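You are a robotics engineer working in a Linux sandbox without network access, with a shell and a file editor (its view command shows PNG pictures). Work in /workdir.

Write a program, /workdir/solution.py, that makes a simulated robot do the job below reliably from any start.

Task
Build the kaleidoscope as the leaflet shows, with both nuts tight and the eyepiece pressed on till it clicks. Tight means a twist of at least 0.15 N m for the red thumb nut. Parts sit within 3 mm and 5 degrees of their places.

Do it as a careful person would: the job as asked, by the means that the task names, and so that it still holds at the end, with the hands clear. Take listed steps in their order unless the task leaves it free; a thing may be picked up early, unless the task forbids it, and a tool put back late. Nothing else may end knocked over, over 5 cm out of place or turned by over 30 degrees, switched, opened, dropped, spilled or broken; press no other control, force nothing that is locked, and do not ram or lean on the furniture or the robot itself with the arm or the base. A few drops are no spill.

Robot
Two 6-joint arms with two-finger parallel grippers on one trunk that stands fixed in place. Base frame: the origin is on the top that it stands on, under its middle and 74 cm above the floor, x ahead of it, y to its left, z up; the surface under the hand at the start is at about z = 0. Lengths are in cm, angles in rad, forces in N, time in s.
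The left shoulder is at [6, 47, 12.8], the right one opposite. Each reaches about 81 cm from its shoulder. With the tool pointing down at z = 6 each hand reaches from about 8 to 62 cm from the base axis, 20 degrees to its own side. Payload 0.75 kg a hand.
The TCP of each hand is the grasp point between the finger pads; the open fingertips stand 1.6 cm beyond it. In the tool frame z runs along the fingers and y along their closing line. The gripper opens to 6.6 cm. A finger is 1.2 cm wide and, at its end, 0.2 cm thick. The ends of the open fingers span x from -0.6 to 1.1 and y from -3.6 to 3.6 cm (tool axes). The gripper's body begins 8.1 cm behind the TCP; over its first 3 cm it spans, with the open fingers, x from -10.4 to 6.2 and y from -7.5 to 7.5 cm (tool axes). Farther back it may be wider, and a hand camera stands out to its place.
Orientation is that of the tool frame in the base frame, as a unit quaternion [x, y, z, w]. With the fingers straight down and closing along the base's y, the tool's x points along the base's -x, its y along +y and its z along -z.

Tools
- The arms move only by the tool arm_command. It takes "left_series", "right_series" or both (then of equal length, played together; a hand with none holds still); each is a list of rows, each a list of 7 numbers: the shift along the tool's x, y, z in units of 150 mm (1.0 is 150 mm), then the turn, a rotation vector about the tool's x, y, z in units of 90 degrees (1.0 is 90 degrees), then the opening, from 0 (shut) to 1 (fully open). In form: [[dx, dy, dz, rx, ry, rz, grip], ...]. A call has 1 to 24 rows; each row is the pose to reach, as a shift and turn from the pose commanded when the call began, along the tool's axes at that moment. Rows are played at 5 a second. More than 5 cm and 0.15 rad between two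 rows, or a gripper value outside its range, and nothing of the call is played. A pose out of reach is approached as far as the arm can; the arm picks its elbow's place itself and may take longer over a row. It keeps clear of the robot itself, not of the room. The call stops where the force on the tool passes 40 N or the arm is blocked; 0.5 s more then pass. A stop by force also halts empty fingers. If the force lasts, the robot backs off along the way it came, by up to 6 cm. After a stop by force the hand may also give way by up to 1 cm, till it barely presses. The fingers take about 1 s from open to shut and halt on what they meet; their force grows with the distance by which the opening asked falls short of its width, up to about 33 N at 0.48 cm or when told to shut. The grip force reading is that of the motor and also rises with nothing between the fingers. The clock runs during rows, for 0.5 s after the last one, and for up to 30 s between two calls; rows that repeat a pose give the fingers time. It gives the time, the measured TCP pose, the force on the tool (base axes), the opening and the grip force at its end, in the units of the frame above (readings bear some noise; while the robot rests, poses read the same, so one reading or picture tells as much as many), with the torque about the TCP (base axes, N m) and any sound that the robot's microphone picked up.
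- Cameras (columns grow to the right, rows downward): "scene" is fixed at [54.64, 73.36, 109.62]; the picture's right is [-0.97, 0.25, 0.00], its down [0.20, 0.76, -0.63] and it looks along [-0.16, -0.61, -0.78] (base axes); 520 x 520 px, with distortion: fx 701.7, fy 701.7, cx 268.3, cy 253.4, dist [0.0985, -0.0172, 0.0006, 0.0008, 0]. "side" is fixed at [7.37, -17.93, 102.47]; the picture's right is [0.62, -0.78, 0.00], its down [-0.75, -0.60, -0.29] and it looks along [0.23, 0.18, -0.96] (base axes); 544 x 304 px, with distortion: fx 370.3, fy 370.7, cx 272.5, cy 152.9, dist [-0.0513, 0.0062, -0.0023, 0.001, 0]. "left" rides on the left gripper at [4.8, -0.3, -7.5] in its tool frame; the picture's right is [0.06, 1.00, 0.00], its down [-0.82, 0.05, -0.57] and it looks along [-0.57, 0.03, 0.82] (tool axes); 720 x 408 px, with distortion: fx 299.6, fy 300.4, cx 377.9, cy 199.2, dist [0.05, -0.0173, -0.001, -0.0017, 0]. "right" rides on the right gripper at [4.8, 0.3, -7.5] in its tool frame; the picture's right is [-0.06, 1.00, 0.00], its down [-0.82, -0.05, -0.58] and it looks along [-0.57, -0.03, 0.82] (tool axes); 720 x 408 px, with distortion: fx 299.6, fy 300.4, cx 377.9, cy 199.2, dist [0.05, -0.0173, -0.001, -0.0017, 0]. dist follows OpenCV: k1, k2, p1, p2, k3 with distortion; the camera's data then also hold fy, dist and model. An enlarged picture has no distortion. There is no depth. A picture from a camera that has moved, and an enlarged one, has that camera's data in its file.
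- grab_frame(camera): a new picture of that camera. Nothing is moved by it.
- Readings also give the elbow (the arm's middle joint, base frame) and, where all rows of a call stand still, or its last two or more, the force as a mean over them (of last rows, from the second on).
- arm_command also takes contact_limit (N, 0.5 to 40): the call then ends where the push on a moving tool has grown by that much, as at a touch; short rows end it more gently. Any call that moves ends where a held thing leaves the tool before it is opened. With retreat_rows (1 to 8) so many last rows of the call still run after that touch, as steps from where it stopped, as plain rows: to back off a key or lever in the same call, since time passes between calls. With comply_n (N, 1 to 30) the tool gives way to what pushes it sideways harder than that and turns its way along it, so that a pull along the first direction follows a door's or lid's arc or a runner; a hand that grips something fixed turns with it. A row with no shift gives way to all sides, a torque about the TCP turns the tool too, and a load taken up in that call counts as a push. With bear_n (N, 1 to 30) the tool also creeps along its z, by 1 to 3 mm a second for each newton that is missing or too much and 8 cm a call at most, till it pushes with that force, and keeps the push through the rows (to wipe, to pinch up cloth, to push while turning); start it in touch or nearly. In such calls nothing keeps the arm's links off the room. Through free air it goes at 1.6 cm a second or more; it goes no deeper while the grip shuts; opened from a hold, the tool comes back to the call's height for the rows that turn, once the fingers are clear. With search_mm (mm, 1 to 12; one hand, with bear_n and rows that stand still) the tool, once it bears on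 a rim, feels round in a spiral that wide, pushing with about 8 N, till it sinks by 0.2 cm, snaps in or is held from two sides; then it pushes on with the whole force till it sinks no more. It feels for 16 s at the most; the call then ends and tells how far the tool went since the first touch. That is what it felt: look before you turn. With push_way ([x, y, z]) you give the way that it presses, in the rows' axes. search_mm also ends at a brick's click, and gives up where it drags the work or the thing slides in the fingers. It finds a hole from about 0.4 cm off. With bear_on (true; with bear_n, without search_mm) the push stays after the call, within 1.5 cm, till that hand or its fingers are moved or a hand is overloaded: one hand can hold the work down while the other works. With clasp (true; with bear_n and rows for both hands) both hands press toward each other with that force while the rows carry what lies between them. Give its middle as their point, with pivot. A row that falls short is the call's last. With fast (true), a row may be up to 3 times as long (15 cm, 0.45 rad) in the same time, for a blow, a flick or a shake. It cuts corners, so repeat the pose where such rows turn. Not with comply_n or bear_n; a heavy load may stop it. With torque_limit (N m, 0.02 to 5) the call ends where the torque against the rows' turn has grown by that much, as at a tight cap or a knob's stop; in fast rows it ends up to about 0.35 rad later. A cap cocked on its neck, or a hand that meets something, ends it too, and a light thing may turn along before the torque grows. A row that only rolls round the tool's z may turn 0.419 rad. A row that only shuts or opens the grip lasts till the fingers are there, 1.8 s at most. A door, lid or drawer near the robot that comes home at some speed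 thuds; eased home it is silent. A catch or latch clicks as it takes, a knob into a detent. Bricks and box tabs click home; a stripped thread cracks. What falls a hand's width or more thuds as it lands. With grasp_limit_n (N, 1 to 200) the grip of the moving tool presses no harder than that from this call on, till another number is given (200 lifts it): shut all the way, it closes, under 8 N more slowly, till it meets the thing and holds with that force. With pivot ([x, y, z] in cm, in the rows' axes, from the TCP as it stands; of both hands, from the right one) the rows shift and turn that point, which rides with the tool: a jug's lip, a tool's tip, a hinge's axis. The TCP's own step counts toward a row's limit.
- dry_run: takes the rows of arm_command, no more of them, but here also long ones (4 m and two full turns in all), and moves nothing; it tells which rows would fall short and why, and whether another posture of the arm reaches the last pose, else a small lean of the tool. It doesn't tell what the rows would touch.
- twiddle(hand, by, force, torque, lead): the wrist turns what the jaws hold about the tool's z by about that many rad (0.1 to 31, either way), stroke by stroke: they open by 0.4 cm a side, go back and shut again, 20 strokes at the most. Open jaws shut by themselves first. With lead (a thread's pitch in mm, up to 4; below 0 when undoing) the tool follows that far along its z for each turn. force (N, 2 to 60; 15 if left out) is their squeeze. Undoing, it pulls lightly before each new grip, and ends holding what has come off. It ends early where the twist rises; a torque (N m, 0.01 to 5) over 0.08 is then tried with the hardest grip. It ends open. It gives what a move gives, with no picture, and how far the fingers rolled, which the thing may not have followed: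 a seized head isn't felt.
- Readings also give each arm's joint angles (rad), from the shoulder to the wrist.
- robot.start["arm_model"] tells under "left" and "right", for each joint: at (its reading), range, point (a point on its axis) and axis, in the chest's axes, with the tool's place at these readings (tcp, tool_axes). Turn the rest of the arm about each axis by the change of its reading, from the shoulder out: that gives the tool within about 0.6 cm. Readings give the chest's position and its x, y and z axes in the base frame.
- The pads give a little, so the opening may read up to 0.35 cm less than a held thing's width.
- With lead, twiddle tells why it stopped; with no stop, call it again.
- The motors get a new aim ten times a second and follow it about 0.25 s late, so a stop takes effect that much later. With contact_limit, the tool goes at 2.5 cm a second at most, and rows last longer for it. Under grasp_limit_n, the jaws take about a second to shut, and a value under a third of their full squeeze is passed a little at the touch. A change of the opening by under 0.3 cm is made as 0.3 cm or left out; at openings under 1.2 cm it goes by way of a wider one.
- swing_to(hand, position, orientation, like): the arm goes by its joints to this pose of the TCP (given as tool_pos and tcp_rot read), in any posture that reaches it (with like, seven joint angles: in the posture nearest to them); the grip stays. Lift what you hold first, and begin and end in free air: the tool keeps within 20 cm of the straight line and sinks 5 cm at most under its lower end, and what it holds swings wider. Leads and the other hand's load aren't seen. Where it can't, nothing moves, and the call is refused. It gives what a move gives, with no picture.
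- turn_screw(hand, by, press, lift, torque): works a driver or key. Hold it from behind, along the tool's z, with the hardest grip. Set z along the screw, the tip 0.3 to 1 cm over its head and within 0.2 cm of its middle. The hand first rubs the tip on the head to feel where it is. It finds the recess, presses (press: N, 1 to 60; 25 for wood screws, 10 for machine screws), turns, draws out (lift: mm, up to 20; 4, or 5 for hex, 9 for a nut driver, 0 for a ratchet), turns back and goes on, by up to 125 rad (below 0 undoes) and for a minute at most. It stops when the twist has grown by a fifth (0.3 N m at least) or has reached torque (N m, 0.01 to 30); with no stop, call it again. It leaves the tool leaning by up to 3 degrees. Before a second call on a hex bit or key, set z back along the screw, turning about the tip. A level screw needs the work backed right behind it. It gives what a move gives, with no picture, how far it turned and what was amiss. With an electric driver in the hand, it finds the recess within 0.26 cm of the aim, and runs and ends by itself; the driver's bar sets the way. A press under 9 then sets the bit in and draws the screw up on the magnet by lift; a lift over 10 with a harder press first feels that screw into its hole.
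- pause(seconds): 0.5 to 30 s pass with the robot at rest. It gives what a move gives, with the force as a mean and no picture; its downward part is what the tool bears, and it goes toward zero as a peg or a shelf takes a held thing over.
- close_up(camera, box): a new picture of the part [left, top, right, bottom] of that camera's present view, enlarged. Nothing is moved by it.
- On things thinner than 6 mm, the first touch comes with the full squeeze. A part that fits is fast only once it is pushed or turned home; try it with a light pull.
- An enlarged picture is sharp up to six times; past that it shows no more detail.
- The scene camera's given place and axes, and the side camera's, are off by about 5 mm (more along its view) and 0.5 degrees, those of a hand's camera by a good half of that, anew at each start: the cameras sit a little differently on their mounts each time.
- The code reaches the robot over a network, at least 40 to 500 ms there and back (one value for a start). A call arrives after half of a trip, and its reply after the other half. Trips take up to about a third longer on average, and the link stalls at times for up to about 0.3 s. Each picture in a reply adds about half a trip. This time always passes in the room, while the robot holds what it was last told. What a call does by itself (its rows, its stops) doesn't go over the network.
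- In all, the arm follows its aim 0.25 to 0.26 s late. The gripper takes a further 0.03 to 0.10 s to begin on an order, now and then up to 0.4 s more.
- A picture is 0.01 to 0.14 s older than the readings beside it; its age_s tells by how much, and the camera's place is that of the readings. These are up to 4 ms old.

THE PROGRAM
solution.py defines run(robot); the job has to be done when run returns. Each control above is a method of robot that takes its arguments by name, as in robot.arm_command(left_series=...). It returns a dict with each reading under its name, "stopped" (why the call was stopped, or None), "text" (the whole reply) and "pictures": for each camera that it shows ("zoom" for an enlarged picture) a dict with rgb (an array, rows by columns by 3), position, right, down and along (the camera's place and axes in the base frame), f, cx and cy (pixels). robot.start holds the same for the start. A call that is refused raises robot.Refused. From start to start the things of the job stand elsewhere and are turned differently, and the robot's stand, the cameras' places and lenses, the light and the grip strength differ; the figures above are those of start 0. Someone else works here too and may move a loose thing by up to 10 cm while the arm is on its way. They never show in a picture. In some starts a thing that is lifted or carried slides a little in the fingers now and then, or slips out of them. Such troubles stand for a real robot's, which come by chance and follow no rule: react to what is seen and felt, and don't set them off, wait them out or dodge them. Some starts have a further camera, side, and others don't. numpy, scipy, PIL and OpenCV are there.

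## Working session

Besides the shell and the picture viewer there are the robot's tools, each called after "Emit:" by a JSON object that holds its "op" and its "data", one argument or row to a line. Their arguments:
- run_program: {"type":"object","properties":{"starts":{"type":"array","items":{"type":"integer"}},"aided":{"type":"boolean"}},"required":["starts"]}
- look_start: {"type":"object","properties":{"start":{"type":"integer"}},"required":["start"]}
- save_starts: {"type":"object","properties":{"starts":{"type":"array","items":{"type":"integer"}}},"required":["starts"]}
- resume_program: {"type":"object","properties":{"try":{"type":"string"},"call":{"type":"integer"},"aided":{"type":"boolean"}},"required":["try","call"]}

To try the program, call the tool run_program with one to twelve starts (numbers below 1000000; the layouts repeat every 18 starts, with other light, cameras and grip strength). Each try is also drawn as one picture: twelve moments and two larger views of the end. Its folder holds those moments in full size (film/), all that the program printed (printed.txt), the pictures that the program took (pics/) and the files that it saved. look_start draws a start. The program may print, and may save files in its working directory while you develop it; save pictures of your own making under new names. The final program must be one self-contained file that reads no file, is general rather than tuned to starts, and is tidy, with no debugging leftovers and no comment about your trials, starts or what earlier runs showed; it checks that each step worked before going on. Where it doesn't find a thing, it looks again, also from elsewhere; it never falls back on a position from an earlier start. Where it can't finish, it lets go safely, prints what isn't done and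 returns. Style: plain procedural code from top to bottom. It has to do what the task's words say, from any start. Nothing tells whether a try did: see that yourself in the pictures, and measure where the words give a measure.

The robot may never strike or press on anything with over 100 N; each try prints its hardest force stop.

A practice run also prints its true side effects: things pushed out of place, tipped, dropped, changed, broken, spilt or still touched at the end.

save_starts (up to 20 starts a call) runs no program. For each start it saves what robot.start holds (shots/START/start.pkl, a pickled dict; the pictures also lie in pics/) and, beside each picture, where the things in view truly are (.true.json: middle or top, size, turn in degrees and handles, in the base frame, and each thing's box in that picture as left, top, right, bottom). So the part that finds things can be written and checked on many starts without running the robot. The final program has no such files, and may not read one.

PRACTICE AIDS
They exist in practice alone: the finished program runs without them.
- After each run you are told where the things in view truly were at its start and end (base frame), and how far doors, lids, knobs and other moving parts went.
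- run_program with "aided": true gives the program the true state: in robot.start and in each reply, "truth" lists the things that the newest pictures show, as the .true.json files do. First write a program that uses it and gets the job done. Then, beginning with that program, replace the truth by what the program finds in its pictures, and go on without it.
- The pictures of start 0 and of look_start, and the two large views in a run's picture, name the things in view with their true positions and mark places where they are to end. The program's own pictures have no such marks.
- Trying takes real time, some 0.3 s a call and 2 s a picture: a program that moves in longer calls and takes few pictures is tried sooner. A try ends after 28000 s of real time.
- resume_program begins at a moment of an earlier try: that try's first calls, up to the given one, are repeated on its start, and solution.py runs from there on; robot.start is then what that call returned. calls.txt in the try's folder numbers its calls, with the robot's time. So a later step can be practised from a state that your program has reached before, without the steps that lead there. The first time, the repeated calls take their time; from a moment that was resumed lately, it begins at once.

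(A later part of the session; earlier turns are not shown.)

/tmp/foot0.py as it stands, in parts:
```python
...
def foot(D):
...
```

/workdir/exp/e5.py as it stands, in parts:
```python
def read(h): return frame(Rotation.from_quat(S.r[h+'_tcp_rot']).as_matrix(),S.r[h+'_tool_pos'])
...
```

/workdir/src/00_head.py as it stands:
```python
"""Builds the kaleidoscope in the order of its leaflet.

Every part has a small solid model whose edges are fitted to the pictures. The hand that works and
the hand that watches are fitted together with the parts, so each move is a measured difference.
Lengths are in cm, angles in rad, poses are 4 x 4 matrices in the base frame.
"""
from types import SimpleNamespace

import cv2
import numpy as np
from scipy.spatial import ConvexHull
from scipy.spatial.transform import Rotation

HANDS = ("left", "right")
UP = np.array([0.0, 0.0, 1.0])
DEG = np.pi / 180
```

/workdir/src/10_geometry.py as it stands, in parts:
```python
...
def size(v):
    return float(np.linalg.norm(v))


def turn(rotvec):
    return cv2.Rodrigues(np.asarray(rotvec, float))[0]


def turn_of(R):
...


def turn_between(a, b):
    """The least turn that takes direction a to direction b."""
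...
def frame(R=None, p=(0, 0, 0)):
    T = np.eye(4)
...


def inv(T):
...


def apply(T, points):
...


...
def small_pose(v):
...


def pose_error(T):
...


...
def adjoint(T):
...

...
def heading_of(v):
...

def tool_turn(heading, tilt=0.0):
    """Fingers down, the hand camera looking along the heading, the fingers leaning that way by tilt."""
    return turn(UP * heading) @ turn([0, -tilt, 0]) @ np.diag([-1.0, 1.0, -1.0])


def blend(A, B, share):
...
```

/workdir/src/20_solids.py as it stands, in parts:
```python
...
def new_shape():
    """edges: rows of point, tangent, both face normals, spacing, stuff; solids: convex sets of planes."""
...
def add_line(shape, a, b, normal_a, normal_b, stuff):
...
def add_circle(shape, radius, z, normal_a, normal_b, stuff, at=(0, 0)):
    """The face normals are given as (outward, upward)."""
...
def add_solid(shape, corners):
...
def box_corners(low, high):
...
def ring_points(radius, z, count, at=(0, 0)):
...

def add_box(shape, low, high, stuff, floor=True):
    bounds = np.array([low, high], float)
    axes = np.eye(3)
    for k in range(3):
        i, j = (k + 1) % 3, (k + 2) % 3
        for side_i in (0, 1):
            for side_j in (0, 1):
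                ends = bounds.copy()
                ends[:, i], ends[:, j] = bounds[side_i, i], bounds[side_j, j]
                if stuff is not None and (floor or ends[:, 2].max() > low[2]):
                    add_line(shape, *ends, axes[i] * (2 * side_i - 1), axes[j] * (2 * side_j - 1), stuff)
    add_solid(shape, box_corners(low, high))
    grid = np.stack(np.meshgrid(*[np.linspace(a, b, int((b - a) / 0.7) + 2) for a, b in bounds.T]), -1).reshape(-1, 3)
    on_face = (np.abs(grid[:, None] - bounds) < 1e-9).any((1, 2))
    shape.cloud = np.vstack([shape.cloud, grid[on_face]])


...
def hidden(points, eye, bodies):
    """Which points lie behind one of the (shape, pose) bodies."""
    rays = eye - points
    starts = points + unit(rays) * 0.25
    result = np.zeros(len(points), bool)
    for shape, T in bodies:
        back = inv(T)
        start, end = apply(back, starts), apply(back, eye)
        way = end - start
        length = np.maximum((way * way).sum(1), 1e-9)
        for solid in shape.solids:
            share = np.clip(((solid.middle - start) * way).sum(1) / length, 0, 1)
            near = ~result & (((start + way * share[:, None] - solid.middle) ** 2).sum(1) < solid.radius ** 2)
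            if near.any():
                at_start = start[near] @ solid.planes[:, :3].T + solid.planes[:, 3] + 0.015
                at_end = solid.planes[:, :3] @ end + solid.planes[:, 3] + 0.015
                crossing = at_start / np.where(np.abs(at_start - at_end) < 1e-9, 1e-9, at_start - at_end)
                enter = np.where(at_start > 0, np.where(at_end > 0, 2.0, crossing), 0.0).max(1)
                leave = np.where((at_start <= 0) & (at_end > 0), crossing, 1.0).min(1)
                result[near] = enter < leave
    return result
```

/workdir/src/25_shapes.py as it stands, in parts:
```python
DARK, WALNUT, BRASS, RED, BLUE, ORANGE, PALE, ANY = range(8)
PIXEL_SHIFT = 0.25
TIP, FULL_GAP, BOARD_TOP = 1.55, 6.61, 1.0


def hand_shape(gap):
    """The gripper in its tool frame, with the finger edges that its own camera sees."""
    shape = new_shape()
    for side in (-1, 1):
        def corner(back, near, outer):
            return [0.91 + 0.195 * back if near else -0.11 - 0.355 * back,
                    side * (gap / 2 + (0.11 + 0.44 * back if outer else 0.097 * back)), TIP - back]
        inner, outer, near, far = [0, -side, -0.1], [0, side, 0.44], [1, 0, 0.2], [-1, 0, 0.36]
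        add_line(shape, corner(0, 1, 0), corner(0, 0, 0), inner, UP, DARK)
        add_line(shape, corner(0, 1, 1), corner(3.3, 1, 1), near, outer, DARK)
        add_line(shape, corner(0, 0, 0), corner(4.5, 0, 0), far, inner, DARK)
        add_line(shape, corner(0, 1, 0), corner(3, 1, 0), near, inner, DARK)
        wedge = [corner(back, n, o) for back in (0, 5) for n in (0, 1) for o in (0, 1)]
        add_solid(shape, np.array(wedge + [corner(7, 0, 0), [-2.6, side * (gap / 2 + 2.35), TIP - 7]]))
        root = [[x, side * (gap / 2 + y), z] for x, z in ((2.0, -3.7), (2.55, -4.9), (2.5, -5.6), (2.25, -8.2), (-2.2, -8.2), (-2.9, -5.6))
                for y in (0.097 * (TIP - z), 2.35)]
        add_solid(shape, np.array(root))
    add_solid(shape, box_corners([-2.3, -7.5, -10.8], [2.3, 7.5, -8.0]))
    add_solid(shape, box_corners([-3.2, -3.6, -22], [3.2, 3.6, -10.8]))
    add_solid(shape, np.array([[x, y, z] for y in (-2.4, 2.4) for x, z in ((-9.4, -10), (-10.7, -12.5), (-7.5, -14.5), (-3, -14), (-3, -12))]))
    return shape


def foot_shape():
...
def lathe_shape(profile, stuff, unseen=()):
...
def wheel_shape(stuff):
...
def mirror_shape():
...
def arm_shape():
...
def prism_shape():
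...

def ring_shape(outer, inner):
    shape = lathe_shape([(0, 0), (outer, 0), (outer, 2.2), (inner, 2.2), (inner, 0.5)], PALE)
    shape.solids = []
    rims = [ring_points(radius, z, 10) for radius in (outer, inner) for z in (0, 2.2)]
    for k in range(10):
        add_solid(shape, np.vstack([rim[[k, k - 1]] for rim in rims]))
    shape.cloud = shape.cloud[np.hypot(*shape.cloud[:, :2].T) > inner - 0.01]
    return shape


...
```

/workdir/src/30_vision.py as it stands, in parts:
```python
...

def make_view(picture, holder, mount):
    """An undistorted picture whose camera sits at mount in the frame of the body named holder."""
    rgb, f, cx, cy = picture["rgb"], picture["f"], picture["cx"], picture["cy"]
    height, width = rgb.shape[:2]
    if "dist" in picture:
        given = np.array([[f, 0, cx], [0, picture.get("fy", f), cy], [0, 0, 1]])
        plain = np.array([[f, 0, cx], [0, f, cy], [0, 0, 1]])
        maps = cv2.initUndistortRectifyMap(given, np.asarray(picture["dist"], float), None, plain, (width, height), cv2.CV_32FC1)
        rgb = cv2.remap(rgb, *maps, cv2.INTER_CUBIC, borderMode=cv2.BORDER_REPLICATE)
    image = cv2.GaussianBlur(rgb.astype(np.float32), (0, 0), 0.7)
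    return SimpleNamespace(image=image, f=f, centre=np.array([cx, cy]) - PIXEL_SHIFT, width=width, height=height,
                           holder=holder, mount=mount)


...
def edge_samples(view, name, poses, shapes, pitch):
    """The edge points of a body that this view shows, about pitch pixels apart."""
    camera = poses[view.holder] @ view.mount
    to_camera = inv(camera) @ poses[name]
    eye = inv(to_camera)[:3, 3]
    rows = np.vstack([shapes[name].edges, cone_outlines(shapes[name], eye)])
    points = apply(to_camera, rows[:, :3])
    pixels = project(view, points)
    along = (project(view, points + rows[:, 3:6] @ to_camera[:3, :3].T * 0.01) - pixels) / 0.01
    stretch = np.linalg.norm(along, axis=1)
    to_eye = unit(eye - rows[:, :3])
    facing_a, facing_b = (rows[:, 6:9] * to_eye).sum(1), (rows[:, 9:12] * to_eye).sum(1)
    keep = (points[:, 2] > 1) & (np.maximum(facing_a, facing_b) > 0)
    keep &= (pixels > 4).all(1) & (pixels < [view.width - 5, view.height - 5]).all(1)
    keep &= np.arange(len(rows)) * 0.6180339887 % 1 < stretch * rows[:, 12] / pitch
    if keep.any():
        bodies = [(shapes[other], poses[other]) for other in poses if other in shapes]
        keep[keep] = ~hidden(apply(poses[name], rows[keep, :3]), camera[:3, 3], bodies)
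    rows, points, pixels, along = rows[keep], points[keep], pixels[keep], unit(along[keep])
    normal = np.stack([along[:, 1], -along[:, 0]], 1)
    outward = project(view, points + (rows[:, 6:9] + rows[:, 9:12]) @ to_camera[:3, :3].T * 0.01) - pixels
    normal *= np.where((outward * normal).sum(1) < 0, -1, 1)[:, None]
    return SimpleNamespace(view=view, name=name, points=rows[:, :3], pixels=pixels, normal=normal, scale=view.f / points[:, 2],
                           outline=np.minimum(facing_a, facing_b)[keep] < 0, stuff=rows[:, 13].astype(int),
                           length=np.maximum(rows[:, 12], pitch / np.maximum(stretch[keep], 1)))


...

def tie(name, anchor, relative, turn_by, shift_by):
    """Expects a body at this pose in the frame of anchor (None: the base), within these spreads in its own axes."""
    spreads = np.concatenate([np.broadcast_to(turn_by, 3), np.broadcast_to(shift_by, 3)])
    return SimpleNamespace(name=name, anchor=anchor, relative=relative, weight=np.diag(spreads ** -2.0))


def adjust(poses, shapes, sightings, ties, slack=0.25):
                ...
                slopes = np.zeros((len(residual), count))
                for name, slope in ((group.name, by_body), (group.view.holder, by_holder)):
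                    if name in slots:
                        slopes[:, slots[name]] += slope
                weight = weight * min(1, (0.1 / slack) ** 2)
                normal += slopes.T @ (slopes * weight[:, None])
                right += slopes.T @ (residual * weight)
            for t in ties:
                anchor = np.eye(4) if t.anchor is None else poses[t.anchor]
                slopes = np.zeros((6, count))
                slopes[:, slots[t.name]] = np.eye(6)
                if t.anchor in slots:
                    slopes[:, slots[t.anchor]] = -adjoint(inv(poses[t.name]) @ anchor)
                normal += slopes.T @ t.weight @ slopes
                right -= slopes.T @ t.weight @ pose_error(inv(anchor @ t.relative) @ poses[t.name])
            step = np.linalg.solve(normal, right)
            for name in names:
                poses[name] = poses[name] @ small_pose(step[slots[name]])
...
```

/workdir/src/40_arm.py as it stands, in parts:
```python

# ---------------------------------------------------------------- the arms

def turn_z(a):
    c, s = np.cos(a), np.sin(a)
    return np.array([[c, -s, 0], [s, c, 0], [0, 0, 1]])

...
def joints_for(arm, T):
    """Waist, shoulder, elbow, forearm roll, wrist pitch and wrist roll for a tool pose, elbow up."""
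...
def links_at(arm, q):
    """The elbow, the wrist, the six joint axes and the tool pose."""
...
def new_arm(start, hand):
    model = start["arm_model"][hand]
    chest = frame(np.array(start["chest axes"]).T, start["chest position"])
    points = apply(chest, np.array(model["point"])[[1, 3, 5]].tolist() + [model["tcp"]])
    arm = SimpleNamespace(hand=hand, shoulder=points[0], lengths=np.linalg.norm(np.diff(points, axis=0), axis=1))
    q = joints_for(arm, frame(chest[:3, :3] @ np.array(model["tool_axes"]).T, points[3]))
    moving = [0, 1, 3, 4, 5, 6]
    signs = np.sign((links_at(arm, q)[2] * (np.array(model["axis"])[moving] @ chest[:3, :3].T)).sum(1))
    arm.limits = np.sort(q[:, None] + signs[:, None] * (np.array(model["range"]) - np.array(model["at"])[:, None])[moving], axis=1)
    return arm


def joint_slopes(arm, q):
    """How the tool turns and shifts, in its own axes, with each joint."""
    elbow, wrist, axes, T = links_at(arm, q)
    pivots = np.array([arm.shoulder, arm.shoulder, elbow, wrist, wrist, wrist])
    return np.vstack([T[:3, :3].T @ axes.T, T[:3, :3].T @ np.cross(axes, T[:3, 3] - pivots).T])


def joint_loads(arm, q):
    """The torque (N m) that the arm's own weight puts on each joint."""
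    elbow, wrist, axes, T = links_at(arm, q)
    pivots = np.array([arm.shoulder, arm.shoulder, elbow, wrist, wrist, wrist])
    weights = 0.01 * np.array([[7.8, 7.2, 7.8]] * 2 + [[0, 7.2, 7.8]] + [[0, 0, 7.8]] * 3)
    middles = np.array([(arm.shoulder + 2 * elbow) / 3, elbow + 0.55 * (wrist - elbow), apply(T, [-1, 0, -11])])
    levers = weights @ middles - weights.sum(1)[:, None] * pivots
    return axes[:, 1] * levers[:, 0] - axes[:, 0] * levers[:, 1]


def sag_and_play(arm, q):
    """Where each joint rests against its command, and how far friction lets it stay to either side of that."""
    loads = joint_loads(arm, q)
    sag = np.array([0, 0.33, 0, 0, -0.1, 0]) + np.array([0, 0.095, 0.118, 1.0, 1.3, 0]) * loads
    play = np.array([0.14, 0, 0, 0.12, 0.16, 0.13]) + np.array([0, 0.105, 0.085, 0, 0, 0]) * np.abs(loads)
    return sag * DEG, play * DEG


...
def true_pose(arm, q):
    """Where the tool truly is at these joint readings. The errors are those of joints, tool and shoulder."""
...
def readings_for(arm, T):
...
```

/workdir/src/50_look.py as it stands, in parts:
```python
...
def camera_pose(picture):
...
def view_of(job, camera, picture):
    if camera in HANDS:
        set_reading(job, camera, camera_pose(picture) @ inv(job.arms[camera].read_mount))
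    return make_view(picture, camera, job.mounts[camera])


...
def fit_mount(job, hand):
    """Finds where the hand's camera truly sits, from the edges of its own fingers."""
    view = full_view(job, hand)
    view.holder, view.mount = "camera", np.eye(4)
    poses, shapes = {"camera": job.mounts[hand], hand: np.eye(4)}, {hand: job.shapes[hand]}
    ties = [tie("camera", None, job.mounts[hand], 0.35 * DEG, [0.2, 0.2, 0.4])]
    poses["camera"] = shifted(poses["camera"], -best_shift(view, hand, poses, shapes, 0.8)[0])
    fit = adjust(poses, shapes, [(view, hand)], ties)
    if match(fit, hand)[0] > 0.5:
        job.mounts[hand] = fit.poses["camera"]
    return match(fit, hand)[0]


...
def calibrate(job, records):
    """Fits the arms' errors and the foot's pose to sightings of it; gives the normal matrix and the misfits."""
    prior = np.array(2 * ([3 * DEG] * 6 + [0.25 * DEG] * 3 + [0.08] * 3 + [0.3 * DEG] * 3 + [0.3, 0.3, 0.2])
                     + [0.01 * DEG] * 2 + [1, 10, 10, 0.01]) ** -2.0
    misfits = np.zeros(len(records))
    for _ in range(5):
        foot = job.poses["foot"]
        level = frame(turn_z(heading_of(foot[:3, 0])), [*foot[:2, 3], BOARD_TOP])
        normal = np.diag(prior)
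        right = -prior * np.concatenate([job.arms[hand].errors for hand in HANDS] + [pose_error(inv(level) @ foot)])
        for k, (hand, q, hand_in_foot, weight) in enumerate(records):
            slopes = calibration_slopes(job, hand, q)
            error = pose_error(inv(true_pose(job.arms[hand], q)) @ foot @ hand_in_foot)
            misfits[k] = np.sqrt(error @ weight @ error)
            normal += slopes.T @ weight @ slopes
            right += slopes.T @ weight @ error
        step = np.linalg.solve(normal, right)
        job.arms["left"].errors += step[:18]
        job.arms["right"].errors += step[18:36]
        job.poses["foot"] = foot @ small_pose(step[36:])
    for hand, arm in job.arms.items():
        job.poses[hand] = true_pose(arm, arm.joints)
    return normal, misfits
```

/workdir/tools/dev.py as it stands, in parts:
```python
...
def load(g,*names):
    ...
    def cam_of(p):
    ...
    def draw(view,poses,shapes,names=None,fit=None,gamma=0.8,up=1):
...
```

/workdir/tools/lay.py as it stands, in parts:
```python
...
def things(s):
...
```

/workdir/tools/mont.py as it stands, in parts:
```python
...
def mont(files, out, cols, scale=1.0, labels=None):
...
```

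```bash
cd /workdir; cp -r src /tmp/src_v1; ./py - <<'EOF'
import re
def sub(f,a,b,cnt=1):
    s=open(f).read(); assert a in s,(f,a); open(f,'w').write(s.replace(a,b,cnt))
# solids: the eye inside a solid; planes for clearance
sub('src/20_solids.py','''            if near.any():
                at_start = start[near] @ solid.planes[:, :3].T + solid.planes[:, 3] + 0.015
                at_end = solid.planes[:, :3] @ end + solid.planes[:, 3] + 0.015
''','''            at_end = solid.planes[:, :3] @ end + solid.planes[:, 3] + 0.015
            if near.any() and at_end.max() > 0:
                at_start = start[near] @ solid.planes[:, :3].T + solid.planes[:, 3] + 0.015
''')
sub('src/20_solids.py','''def add_box(shape, low, high, stuff, floor=True):''','''def add_box(shape, low, high, stuff, floor=True, spacing=0.7):''')
sub('src/20_solids.py','''int((b - a) / 0.7) + 2) for a, b in bounds.T''','''int((b - a) / spacing) + 2) for a, b in bounds.T''')
sub('src/25_shapes.py','''    add_solid(shape, box_corners([-2.3, -7.5, -10.8], [2.3, 7.5, -8.0]))
    add_solid(shape, box_corners([-3.2, -3.6, -22], [3.2, 3.6, -10.8]))
    add_solid(shape, np.array([[x, y, z] for y in (-2.4, 2.4) for x, z in ((-9.4, -10), (-10.7, -12.5), (-7.5, -14.5), (-3, -14), (-3, -12))]))
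    return shape
''','''    for low, high in (([-2.3, -7.5, -10.8], [2.3, 7.5, -8.0]), ([-3.2, -3.6, -22], [3.2, 3.6, -10.8]), ([2.3, -1.4, -9.8], [6.2, 1.4, -7.0])):
        add_solid(shape, box_corners(low, high))
    add_solid(shape, np.array([[x, y, z] for y in (-2.4, 2.4) for x, z in ((-9.4, -10), (-10.7, -12.5), (-7.5, -14.5), (-3, -14), (-3, -12))]))
    shape.cloud = np.vstack([solid.corners for solid in shape.solids])
    return shape


@lru_cache
def bar_shape(half_width, length):
    shape = new_shape()
    add_box(shape, [-half_width, -half_width, 0], [half_width, half_width, length], None, spacing=2.5)
    return shape
''')
sub('src/25_shapes.py','def hand_shape(gap):','@lru_cache\ndef hand_shape(gap):')
sub('src/00_head.py','from types import SimpleNamespace\n','from functools import lru_cache\nfrom itertools import product\nfrom types import SimpleNamespace\n')
sub('src/00_head.py','import ConvexHull','import ConvexHull, cKDTree')
# vision
sub('src/30_vision.py','def make_view(picture, holder, mount):','def make_view(picture, holder, mount, blockers):')
sub('src/30_vision.py','holder=holder, mount=mount)','holder=holder, mount=mount, blockers=blockers)')
sub('src/30_vision.py','''        bodies = [(shapes[other], poses[other]) for other in poses if other in shapes]''','''        bodies = view.blockers + [(shapes[other], poses[other]) for other in poses if other in shapes]''')
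sub('src/30_vision.py','''def tie(name, anchor, relative, turn_by, shift_by):
    """Expects a body at this pose in the frame of anchor (None: the base), within these spreads in its own axes."""
    spreads = np.concatenate([np.broadcast_to(turn_by, 3), np.broadcast_to(shift_by, 3)])
    return SimpleNamespace(name=name, anchor=anchor, relative=relative, weight=np.diag(spreads ** -2.0))
''','''def tie(name, anchor, relative, degrees, shift, about=np.eye(4)):
    """Expects a body at this pose in the frame of anchor, within spreads that hold in the body's frame about."""
    spreads = np.concatenate([np.broadcast_to(degrees, 3) * DEG, np.broadcast_to(shift, 3)])
    root = adjoint(inv(about)) / spreads[:, None]
    return SimpleNamespace(name=name, anchor=anchor, relative=relative, weight=root.T @ root)
''')
sub('src/30_vision.py','''                anchor = np.eye(4) if t.anchor is None else poses[t.anchor]
''','''                anchor = poses[t.anchor]
''')
EOF
cat > /tmp/b1.py <<'EOF'
from dev import *
from lay import things
load(globals(),'00','10','20','25','30','40')
def likeness(c,s): return np.ones(c.shape[:-1])
ims=[]
for k in (0,5,8,13):
    s=pickle.load(open(f'shots/{k}/start.pkl','rb')); p=s['pictures']['scene']; v=make_view(p,'base',cam_of(p),[])
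    b=[t for t in things(k) if 'board' in t['name']][0]; f=[t for t in things(k) if 'foot' in t['name']][0]
    B=frame(turn_z((b['yaw']+90)*DEG),[*b['centre'][:2],0]); sh=new_shape(); add_box(sh,[-25,-30,0],[25,30,1],ANY)
    for y in (-21,21): add_line(sh,[5.05,y,1],[24.35,y,27.5],[-1,0,1],[0,y,0],ANY)
    add_line(sh,[5.05,-21,1],[5.05,21,1],[-1,0,1],[-1,0,-1],ANY); add_line(sh,[24.35,-21,27.5],[24.35,21,27.5],[-1,0,1],[1,0,1],ANY)
    add_circle(sh,2.4,3.2,[1,0],[0,1],ANY,(0,8.2)); add_circle(sh,2.75,3.2,[1,0],[0,1],ANY,(-4,-24))
    P={'base':np.eye(4),'board':B,'foot':frame(turn_z(f['yaw']*DEG),[*f['centre'][:2],1])}; S={'board':sh,'foot':foot_shape()}
    ims.append(draw(v,P,S,['board','foot'],up=2))
mont(ims,'/tmp/m.png',2,0.8)
EOF
./py /tmp/b1.py && echo ok
```

```text
ok
```

View /tmp/m.png

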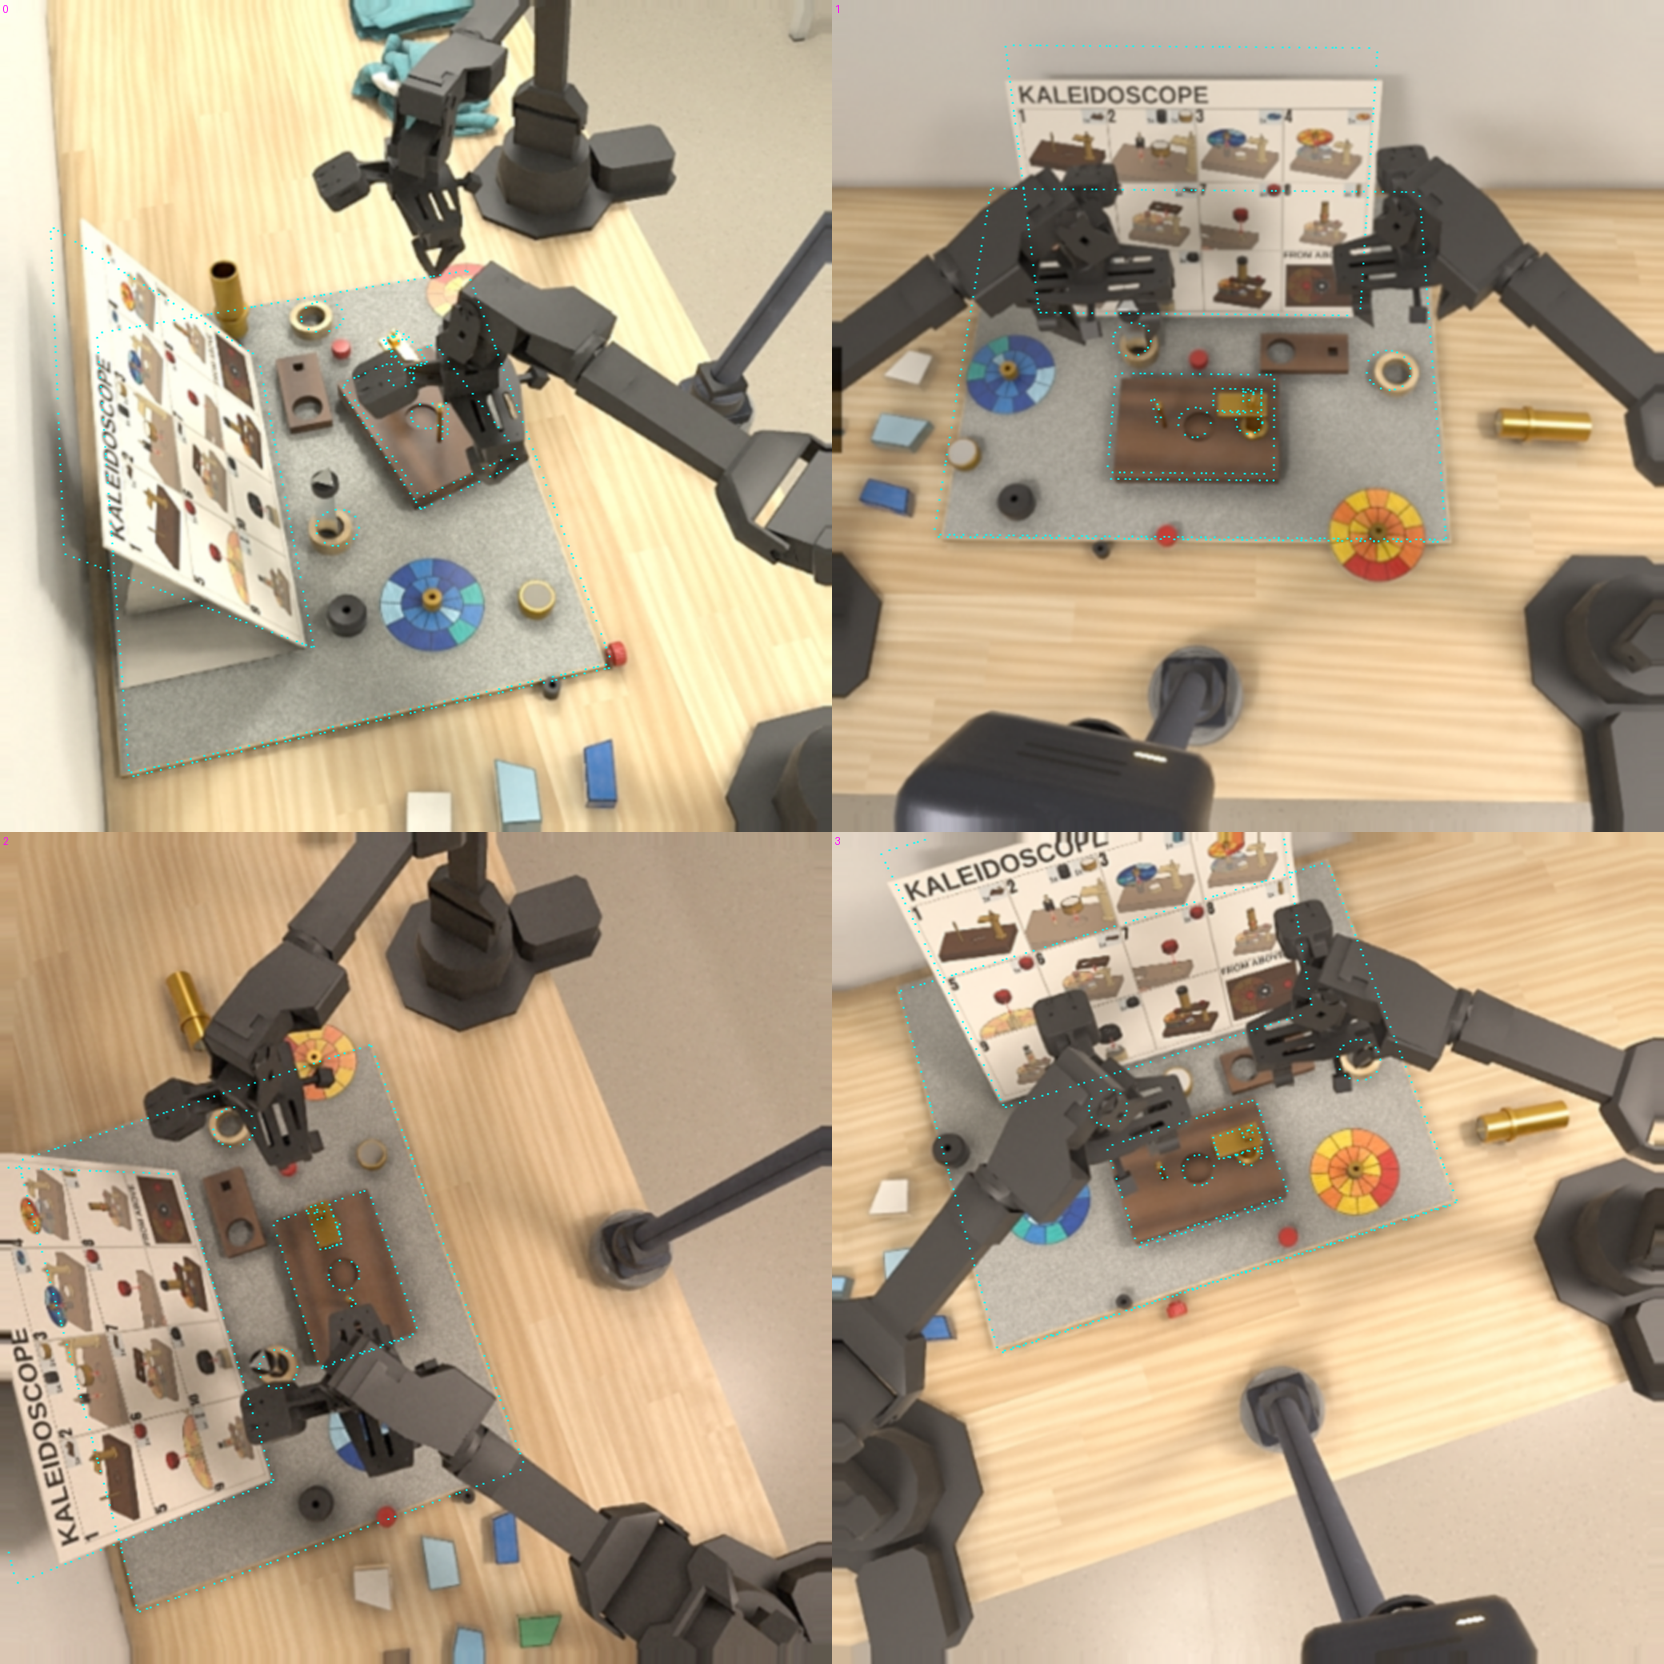

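```bash
cd /workdir; git status 2>/dev/null | head -3; diff -rq src /tmp/src_v1
```

```text
Files src/00_head.py and /tmp/src_v1/00_head.py differ
Files src/20_solids.py and /tmp/src_v1/20_solids.py differ
Files src/25_shapes.py and /tmp/src_v1/25_shapes.py differ
Files src/30_vision.py and /tmp/src_v1/30_vision.py differ
```

```bash
cd /workdir; ./py - <<'EOF'
s=open('src/25_shapes.py').read()
i=s.index('def ring_shape')
s=s[:i]+'''def board_shape():
    """The board with its two holder rings; x runs away from the robot."""
    shape = new_shape()
    add_box(shape, [-25, -30, 0], [25, 30, BOARD_TOP], ANY, floor=False)
    shape.solids, shape.cloud = [], np.zeros((0, 3))
    for outer, inner, at in ((2.4, 1.59, (0, 8.2)), (2.75, 1.95, (-3.9, -24))):
        add_circle(shape, outer, 3.2, [1, 0], [0, 1], ANY, at)
        rims = [ring_points(radius, z, 20, at) for radius in (outer, inner) for z in (1.2, 2.2, 3.2)]
        shape.cloud = np.vstack([shape.cloud] + rims)
        for k in range(0, 20, 2):
            add_solid(shape, np.vstack([rim[[k, k - 2]] for rim in rims]))
    return shape


def leaflet_shape():
    """The leaflet that leans on the far half of the board, in the board's frame."""
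    shape = new_shape()
    low, high, face = np.array([5.05, 0, 1.1]), np.array([19.1, 0, 27.5]), [-0.88, 0, 0.47]
    across = np.array([0, 21.0, 0])
    for side in (-1, 1):
        add_line(shape, low + side * across, high + side * across, face, [1, side, -0.5], PAPER)
    add_line(shape, low - across, low + across, face, [0.4, 0, -1], PAPER)
    add_line(shape, high - across, high + across, face, [1, 0, 0], PAPER)
    add_solid(shape, np.array([end + side * across for end in (low, high, [24.4, 0, 1.1]) for side in (-1, 1)]))
    shape.cloud = np.array([a + (high - a) * share + side * across for a in (low, np.array([24.4, 0, 1.1]))
                            for share in np.linspace(0, 1, 26) for side in np.linspace(-1, 1, 30 if a is low else 4)])
    return shape


def all_shapes():
    nut = lathe_shape([(0, 0), (0.7, 0), (0.7, 0.55), (1.2, 0.55), (1.2, 1.58), (1.085, 1.8), (0, 1.8)], RED)
    return {
        "board": board_shape(), "leaflet": leaflet_shape(), "foot": foot_shape(),
        "mirror": mirror_shape(), "arm": arm_shape(), "prism": prism_shape(),
        "blue wheel": wheel_shape(BLUE), "orange wheel": wheel_shape(ORANGE), "axle nut": nut, "post nut": nut,
        "spacer": lathe_shape([(0.33, 0.08), (0.41, 0), (0.9, 0), (0.9, 1.8), (0.41, 1.8), (0.33, 1.72)], DARK),
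        "eyepiece": lathe_shape([(0, 0), (2.15, 0), (2.15, 1.6), (1.8, 2.3), (0.45, 2.3), (0.45, 2.0)], DARK),
        "tube": lathe_shape([(0, 0), (1.66, 0), (1.77, 0.1), (1.77, 3.2), (2.19, 3.2), (2.19, 3.8), (1.79, 3.8), (1.79, 10.8),
                             (1.6, 10.8), (1.5, 10.6)], BRASS, unseen=(1,))}


def part(stuff, host, x, z, entry, width, holds, short=0.0, play=(0.4, 0.03)):
    """A part's seat lies at x, z in its host. It meets the host entry above the seat and is let go short of it.

    It is gripped across width, at one height from above and another from below; seated, it may lean and shift by play.
    """
    return SimpleNamespace(stuff=stuff, host=host, seat=frame(None, [x, 0, z]), entry=entry, width=width, holds=holds,
                           short=short, play=play)


PARTS = {
    "spacer": part(DARK, "foot", -4.02, 2.6, 6.74, 1.8, (1.0, 0.8), short=0.15),
    "mirror": part(BRASS, "foot", 0.2, 1.9, 0.7, 3.8, (1.45, 0.5), short=0.15),
    "blue wheel": part(BLUE, "foot", -4.02, 4.4, 4.94, 2.0, (1.35, 1.35), play=(1.0, 0.03)),
    "orange wheel": part(ORANGE, "foot", -4.02, 6.4, 2.94, 2.0, (1.35, 1.35), play=(1.0, 0.03)),
    "axle nut": part(RED, "foot", -4.02, 8.45, 0.9, 2.4, (1.15, 0.95), short=0.65),
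    "arm": part(WALNUT, "foot", 3.2, 9.2, 1.2, 5.2, (0.75, 0.75), play=((0.4, 0.4, 2.0), (0.04, 0.12, 0.03))),
    "post nut": part(RED, "foot", 6.8, 10.62, 0.95, 2.4, (1.15, 0.95), short=0.65),
    "tube": part(BRASS, "arm", -3.0, -1.8, 3.2, 3.56, (5.8, 5.8), play=(0.5, 0.06)),
    "prism": part(DARK, "tube", 0, 0.3, 10.5, 2.86, (10.9, 0.6), short=0.3, play=(0.5, 0.05)),
    "eyepiece": part(DARK, "tube", 0, 10.0, 2.1, 4.3, (1.1, 0.9))}
'''
s=s.replace('DARK, WALNUT, BRASS, RED, BLUE, ORANGE, PALE, ANY = range(8)','DARK, WALNUT, BRASS, RED, BLUE, ORANGE, PAPER, ANY = range(8)')
s=s.replace('TIP, FULL_GAP, BOARD_TOP = 1.55, 6.61, 1.0','TIP, FULL_GAP, BOARD_TOP = 1.55, 6.61, 1.0\nPAD = np.array([0.4, 0, 1.1])')
open('src/25_shapes.py','w').write(s)

s=open('src/40_arm.py').read()
s=s.replace('''    arm.limits = np.sort(q[:, None] + signs[:, None] * (np.array(model["range"]) - np.array(model["at"])[:, None])[moving], axis=1)
    return arm
''','''    arm.limits = np.sort(q[:, None] + signs[:, None] * (np.array(model["range"]) - np.array(model["at"])[:, None])[moving], axis=1)
    arm.errors, arm.drift, arm.load, arm.load_pose = np.zeros(18), np.zeros(6), None, None
    arm.command, arm.command_known, arm.opening = read_pose(start, hand), False, FULL_GAP
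    arm.read_mount = inv(arm.command) @ camera_pose(start["pictures"][hand])
    return arm


def strain(arm, q):
    """How awkward a posture is: infinite at the ends of the joints, at full stretch and with a straight wrist."""
    room = min((q - arm.limits[:, 0]).min(), (arm.limits[:, 1] - q).min())
    if room < 0.15 or q[2] < 0.33 or q[4] < 0.3 or abs(q[3]) > 2:
        return np.inf
    return 0.3 / q[2] + 0.3 / q[4] + 0.3 * abs(q[3]) + 0.1 * abs(q[5]) + 0.05 / room


def arm_bodies(arm, q, gap):
    """The hand, the forearm, the upper arm and the stand as (shape, pose) pairs."""
    elbow, wrist, _, T = links_at(arm, q + arm.errors[:6])
    bodies = [(hand_shape(round(gap, 1)), true_pose(arm, q))]
    ground = arm.shoulder * [1, 1, 0]
    for start, end, half_width in ((wrist, elbow, 3.5), (arm.shoulder, elbow, 3), (ground, arm.shoulder, 6.5), (ground, ground + UP, 9.5)):
        bodies.append((bar_shape(half_width, round(size(end - start))), frame(turn_between(UP, end - start), start)))
    return bodies
''')
open('src/40_arm.py','w').write(s)
EOF
cat > src/45_moves.py <<'EOF'


# ---------------------------------------------------------------- moving

def other(hand):
    return HANDS[1 - HANDS.index(hand)]


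def read_pose(reply, hand):
    return frame(Rotation.from_quat(reply[hand + "_tcp_rot"]).as_matrix(), reply[hand + "_tool_pos"])


def set_reading(job, hand, T):
    arm = job.arms[hand]
    arm.joints = joints_for(arm, T)
    job.poses[hand] = true_pose(arm, arm.joints)
    if arm.load:
        job.poses[arm.load] = job.poses[hand] @ arm.load_pose


def take_readings(job, reply):
    for hand, arm in job.arms.items():
        set_reading(job, hand, read_pose(reply, hand))
        arm.gap, arm.joint_readings = reply[hand + "_finger_gap"], reply[hand + "_joint angles"]
    return reply


def play(job, hand, steps, **options):
    """Plays steps (turn and shift) from the commanded pose, and keeps track of the pose that is commanded afterwards."""
    arm = job.arms[hand]
    rows = [[*(step[3:] / 15).tolist(), *(step[:3] / (np.pi / 2)).tolist(), arm.opening / FULL_GAP] for step in steps]
    reply = take_readings(job, job.robot.arm_command(**{hand + "_series": rows}, **options))
    arm.command = arm.command @ small_pose(steps[-1])
    if reply["stopped"] or "bear_n" in options:
        measured = "is now the measured one" in reply["text"]
        arm.command = links_at(arm, arm.joints - (0 if measured else sag_and_play(arm, arm.joints)[0]))[3]
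        arm.command_known, arm.drift = False, np.zeros(6)
    return reply


def follow(job, hand, path, push=(0, 0, 0)):
    """Takes the joints along a path of readings. Each command leads its joint by the sag, the play and the push (N)."""
    arm = job.arms[hand]
    commands, before = [arm.command], arm.joints
    for q in path:
        sag, slack = sag_and_play(arm, q)
        yielding = SOFTNESS * (joint_slopes(arm, q)[3:].T @ (links_at(arm, q)[3][:3, :3].T @ push)) / 100
        lead = slack * np.clip((q + yielding - before) / (0.12 * DEG), -1, 1) + yielding - sag - arm.drift
        for aim in ([before, q] if len(commands) == 1 and len(path) > 1 else [q]):
            goal, last = links_at(arm, aim + lead)[3], commands[-1]
            step = pose_error(inv(last) @ goal)
            count = int(max(size(step[3:]) / 4.8, size(step[:3]) / 0.145)) + 1
            commands += [blend(last, goal, (k + 1) / count) for k in range(count)]
        before = q
    commands.append(commands[-1])
    for first in range(1, len(commands), 20):
        reply = play(job, hand, [pose_error(inv(arm.command) @ T) for T in commands[first:first + 20]])
        if reply["stopped"]:
            break
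    return reply


def straight(arm, A, B, stride):
    step = pose_error(inv(A) @ B)
    count = int(max(size(step[3:]) / stride, size(step[:3]) / (0.04 * stride))) + 1
    return [readings_for(arm, blend(A, B, (k + 1) / count)) for k in range(count)]


def joint_line(a, b):
    count = int(np.abs((b - a) * [13, 13, 13, 8, 8, 8]).max()) + 1
    return [a + (b - a) * (k + 1) / count for k in range(count)]


def glide(job, hand, goal, stride=1.5, **options):
    return follow(job, hand, straight(job.arms[hand], job.poses[hand], goal, stride), **options)


def settle(job, hand, goal, within=0.08, point=(0, 0, 0)):
    """Corrects the tool, in free air, till this point of it is where the goal pose wants it."""
    arm = job.arms[hand]
    for _ in range(5):
        miss = apply(job.poses[hand], point) - apply(goal, point)
        if size(miss * [1, 1, 0.5]) < within and size(turn_of(goal[:3, :3].T @ job.poses[hand][:3, :3])) < DEG:
            break
        before = arm.joints
        if size(miss) > 0.9 or glide(job, hand, goal)["stopped"]:
            return False
        sag, slack = sag_and_play(arm, arm.joints)
        rest = joints_for(arm, arm.command) + sag + arm.drift
        arm.drift = np.clip(arm.drift + 0.35 * (arm.joints - np.clip(before, rest - slack, rest + slack)), -1.5 * DEG, 1.5 * DEG)
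    return size(apply(job.poses[hand], point) - apply(goal, point)) < 0.3


def set_opening(job, hand, opening):
    job.arms[hand].opening = float(np.clip(opening, 0, FULL_GAP))
    return play(job, hand, [np.zeros(6)])


def roll(job, hand, angle, stride=0.41, **options):
    """Turns the last joint alone."""
    count = min(int(abs(angle) / stride) + 1, 24)
    return play(job, hand, [np.array([0, 0, angle * (k + 1) / count, 0, 0, 0]) for k in range(count)], **options)


def regain_command(job, hand):
    """After a stop the commanded pose is only guessed; a swing to the present pose makes it known again."""
    arm = job.arms[hand]
    if not arm.command_known:
        command = links_at(arm, arm.joints - sag_and_play(arm, arm.joints)[0])[3]
        try:
            take_readings(job, job.robot.swing_to(hand=hand, position=command[:3, 3].tolist(), like=arm.joint_readings,
                                                  orientation=Rotation.from_matrix(command[:3, :3]).as_quat().tolist()))
            arm.command, arm.command_known, arm.drift = command, True, np.zeros(6)
        except job.robot.Refused:
            pass
EOF
./py - <<'EOF'
s=open('/workdir/src/40_arm.py').read()
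s=s.replace('''# ---------------------------------------------------------------- the arms
''','''# ---------------------------------------------------------------- the arms

SOFTNESS = np.array([0.1, 0.095, 0.118, 1.0, 1.3, 1.3]) * DEG

''')
s=s.replace('''    sag = np.array([0, 0.33, 0, 0, -0.1, 0]) + np.array([0, 0.095, 0.118, 1.0, 1.3, 0]) * loads
    play = np.array([0.14, 0, 0, 0.12, 0.16, 0.13]) + np.array([0, 0.105, 0.085, 0, 0, 0]) * np.abs(loads)
    return sag * DEG, play * DEG
''','''    sag = np.array([0, 0.33, 0, 0, -0.1, 0]) * DEG + SOFTNESS * [0, 1, 1, 1, 1, 0] * loads
    slack = np.array([0.14, 0, 0, 0.12, 0.16, 0.13]) + np.array([0, 0.105, 0.085, 0, 0, 0]) * np.abs(loads)
    return sag, slack * DEG
''')
open('/workdir/src/40_arm.py','w').write(s)
s=open('/workdir/src/50_look.py').read()
s=s.replace('''    return make_view(picture, camera, job.mounts[camera])
''','''    blockers = [body for arm in job.arms.values() for body in arm_bodies(arm, arm.joints, arm.gap)]
    return make_view(picture, camera, job.mounts[camera], blockers)
''')
s=s.replace('''    view.holder, view.mount = "camera", np.eye(4)
    poses, shapes = {"camera": job.mounts[hand], hand: np.eye(4)}, {hand: job.shapes[hand]}
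    ties = [tie("camera", None, job.mounts[hand], 0.35 * DEG, [0.2, 0.2, 0.4])]
''','''    view.holder, view.mount, view.blockers = "camera", np.eye(4), []
    poses, shapes = {"camera": job.mounts[hand], hand: np.eye(4)}, {hand: hand_shape(job.arms[hand].gap)}
    ties = [tie("camera", hand, job.mounts[hand], 0.35, [0.2, 0.2, 0.4])]
''')
s=s.replace('''        level = frame(turn_z(heading_of(foot[:3, 0])), [*foot[:2, 3], BOARD_TOP])
''','').replace('pose_error(inv(level) @ foot)','pose_error(inv(levelled(foot, BOARD_TOP)) @ foot)')
open('/workdir/src/50_look.py','w').write(s)
s=open('/workdir/src/10_geometry.py').read()
s=s.replace('''def tool_turn(''','''def levelled(T, z):
    return frame(turn(UP * heading_of(T[:3, 0])), [*T[:2, 3], z])


def tool_turn(''')
open('/workdir/src/10_geometry.py','w').write(s)
EOF
grep -n "joint angles" -r exp/lib0.py | head -2; ./py -c "
import pickle; s=pickle.load(open('shots/0/start.pkl','rb')); print([k for k in s]); print(s['left_joint angles'])"
```

```text
['stopped', 'text', 't', 'left_tool_pos', 'left_tcp_rot', 'left_contact_force', 'left_ft_torque', 'left_finger_gap', 'left_gripper_force', 'left_joint angles', 'left_elbow', 'right_tool_pos', 'right_tcp_rot', 'right_contact_force', 'right_ft_torque', 'right_finger_gap', 'right_gripper_force', 'right_joint angles', 'right_elbow', 'chest position', 'chest axes', 'pictures', 'arm_model']
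[0.909, 0.302, 0.0, 1.152, 0.0, 1.703, 0.904]
```

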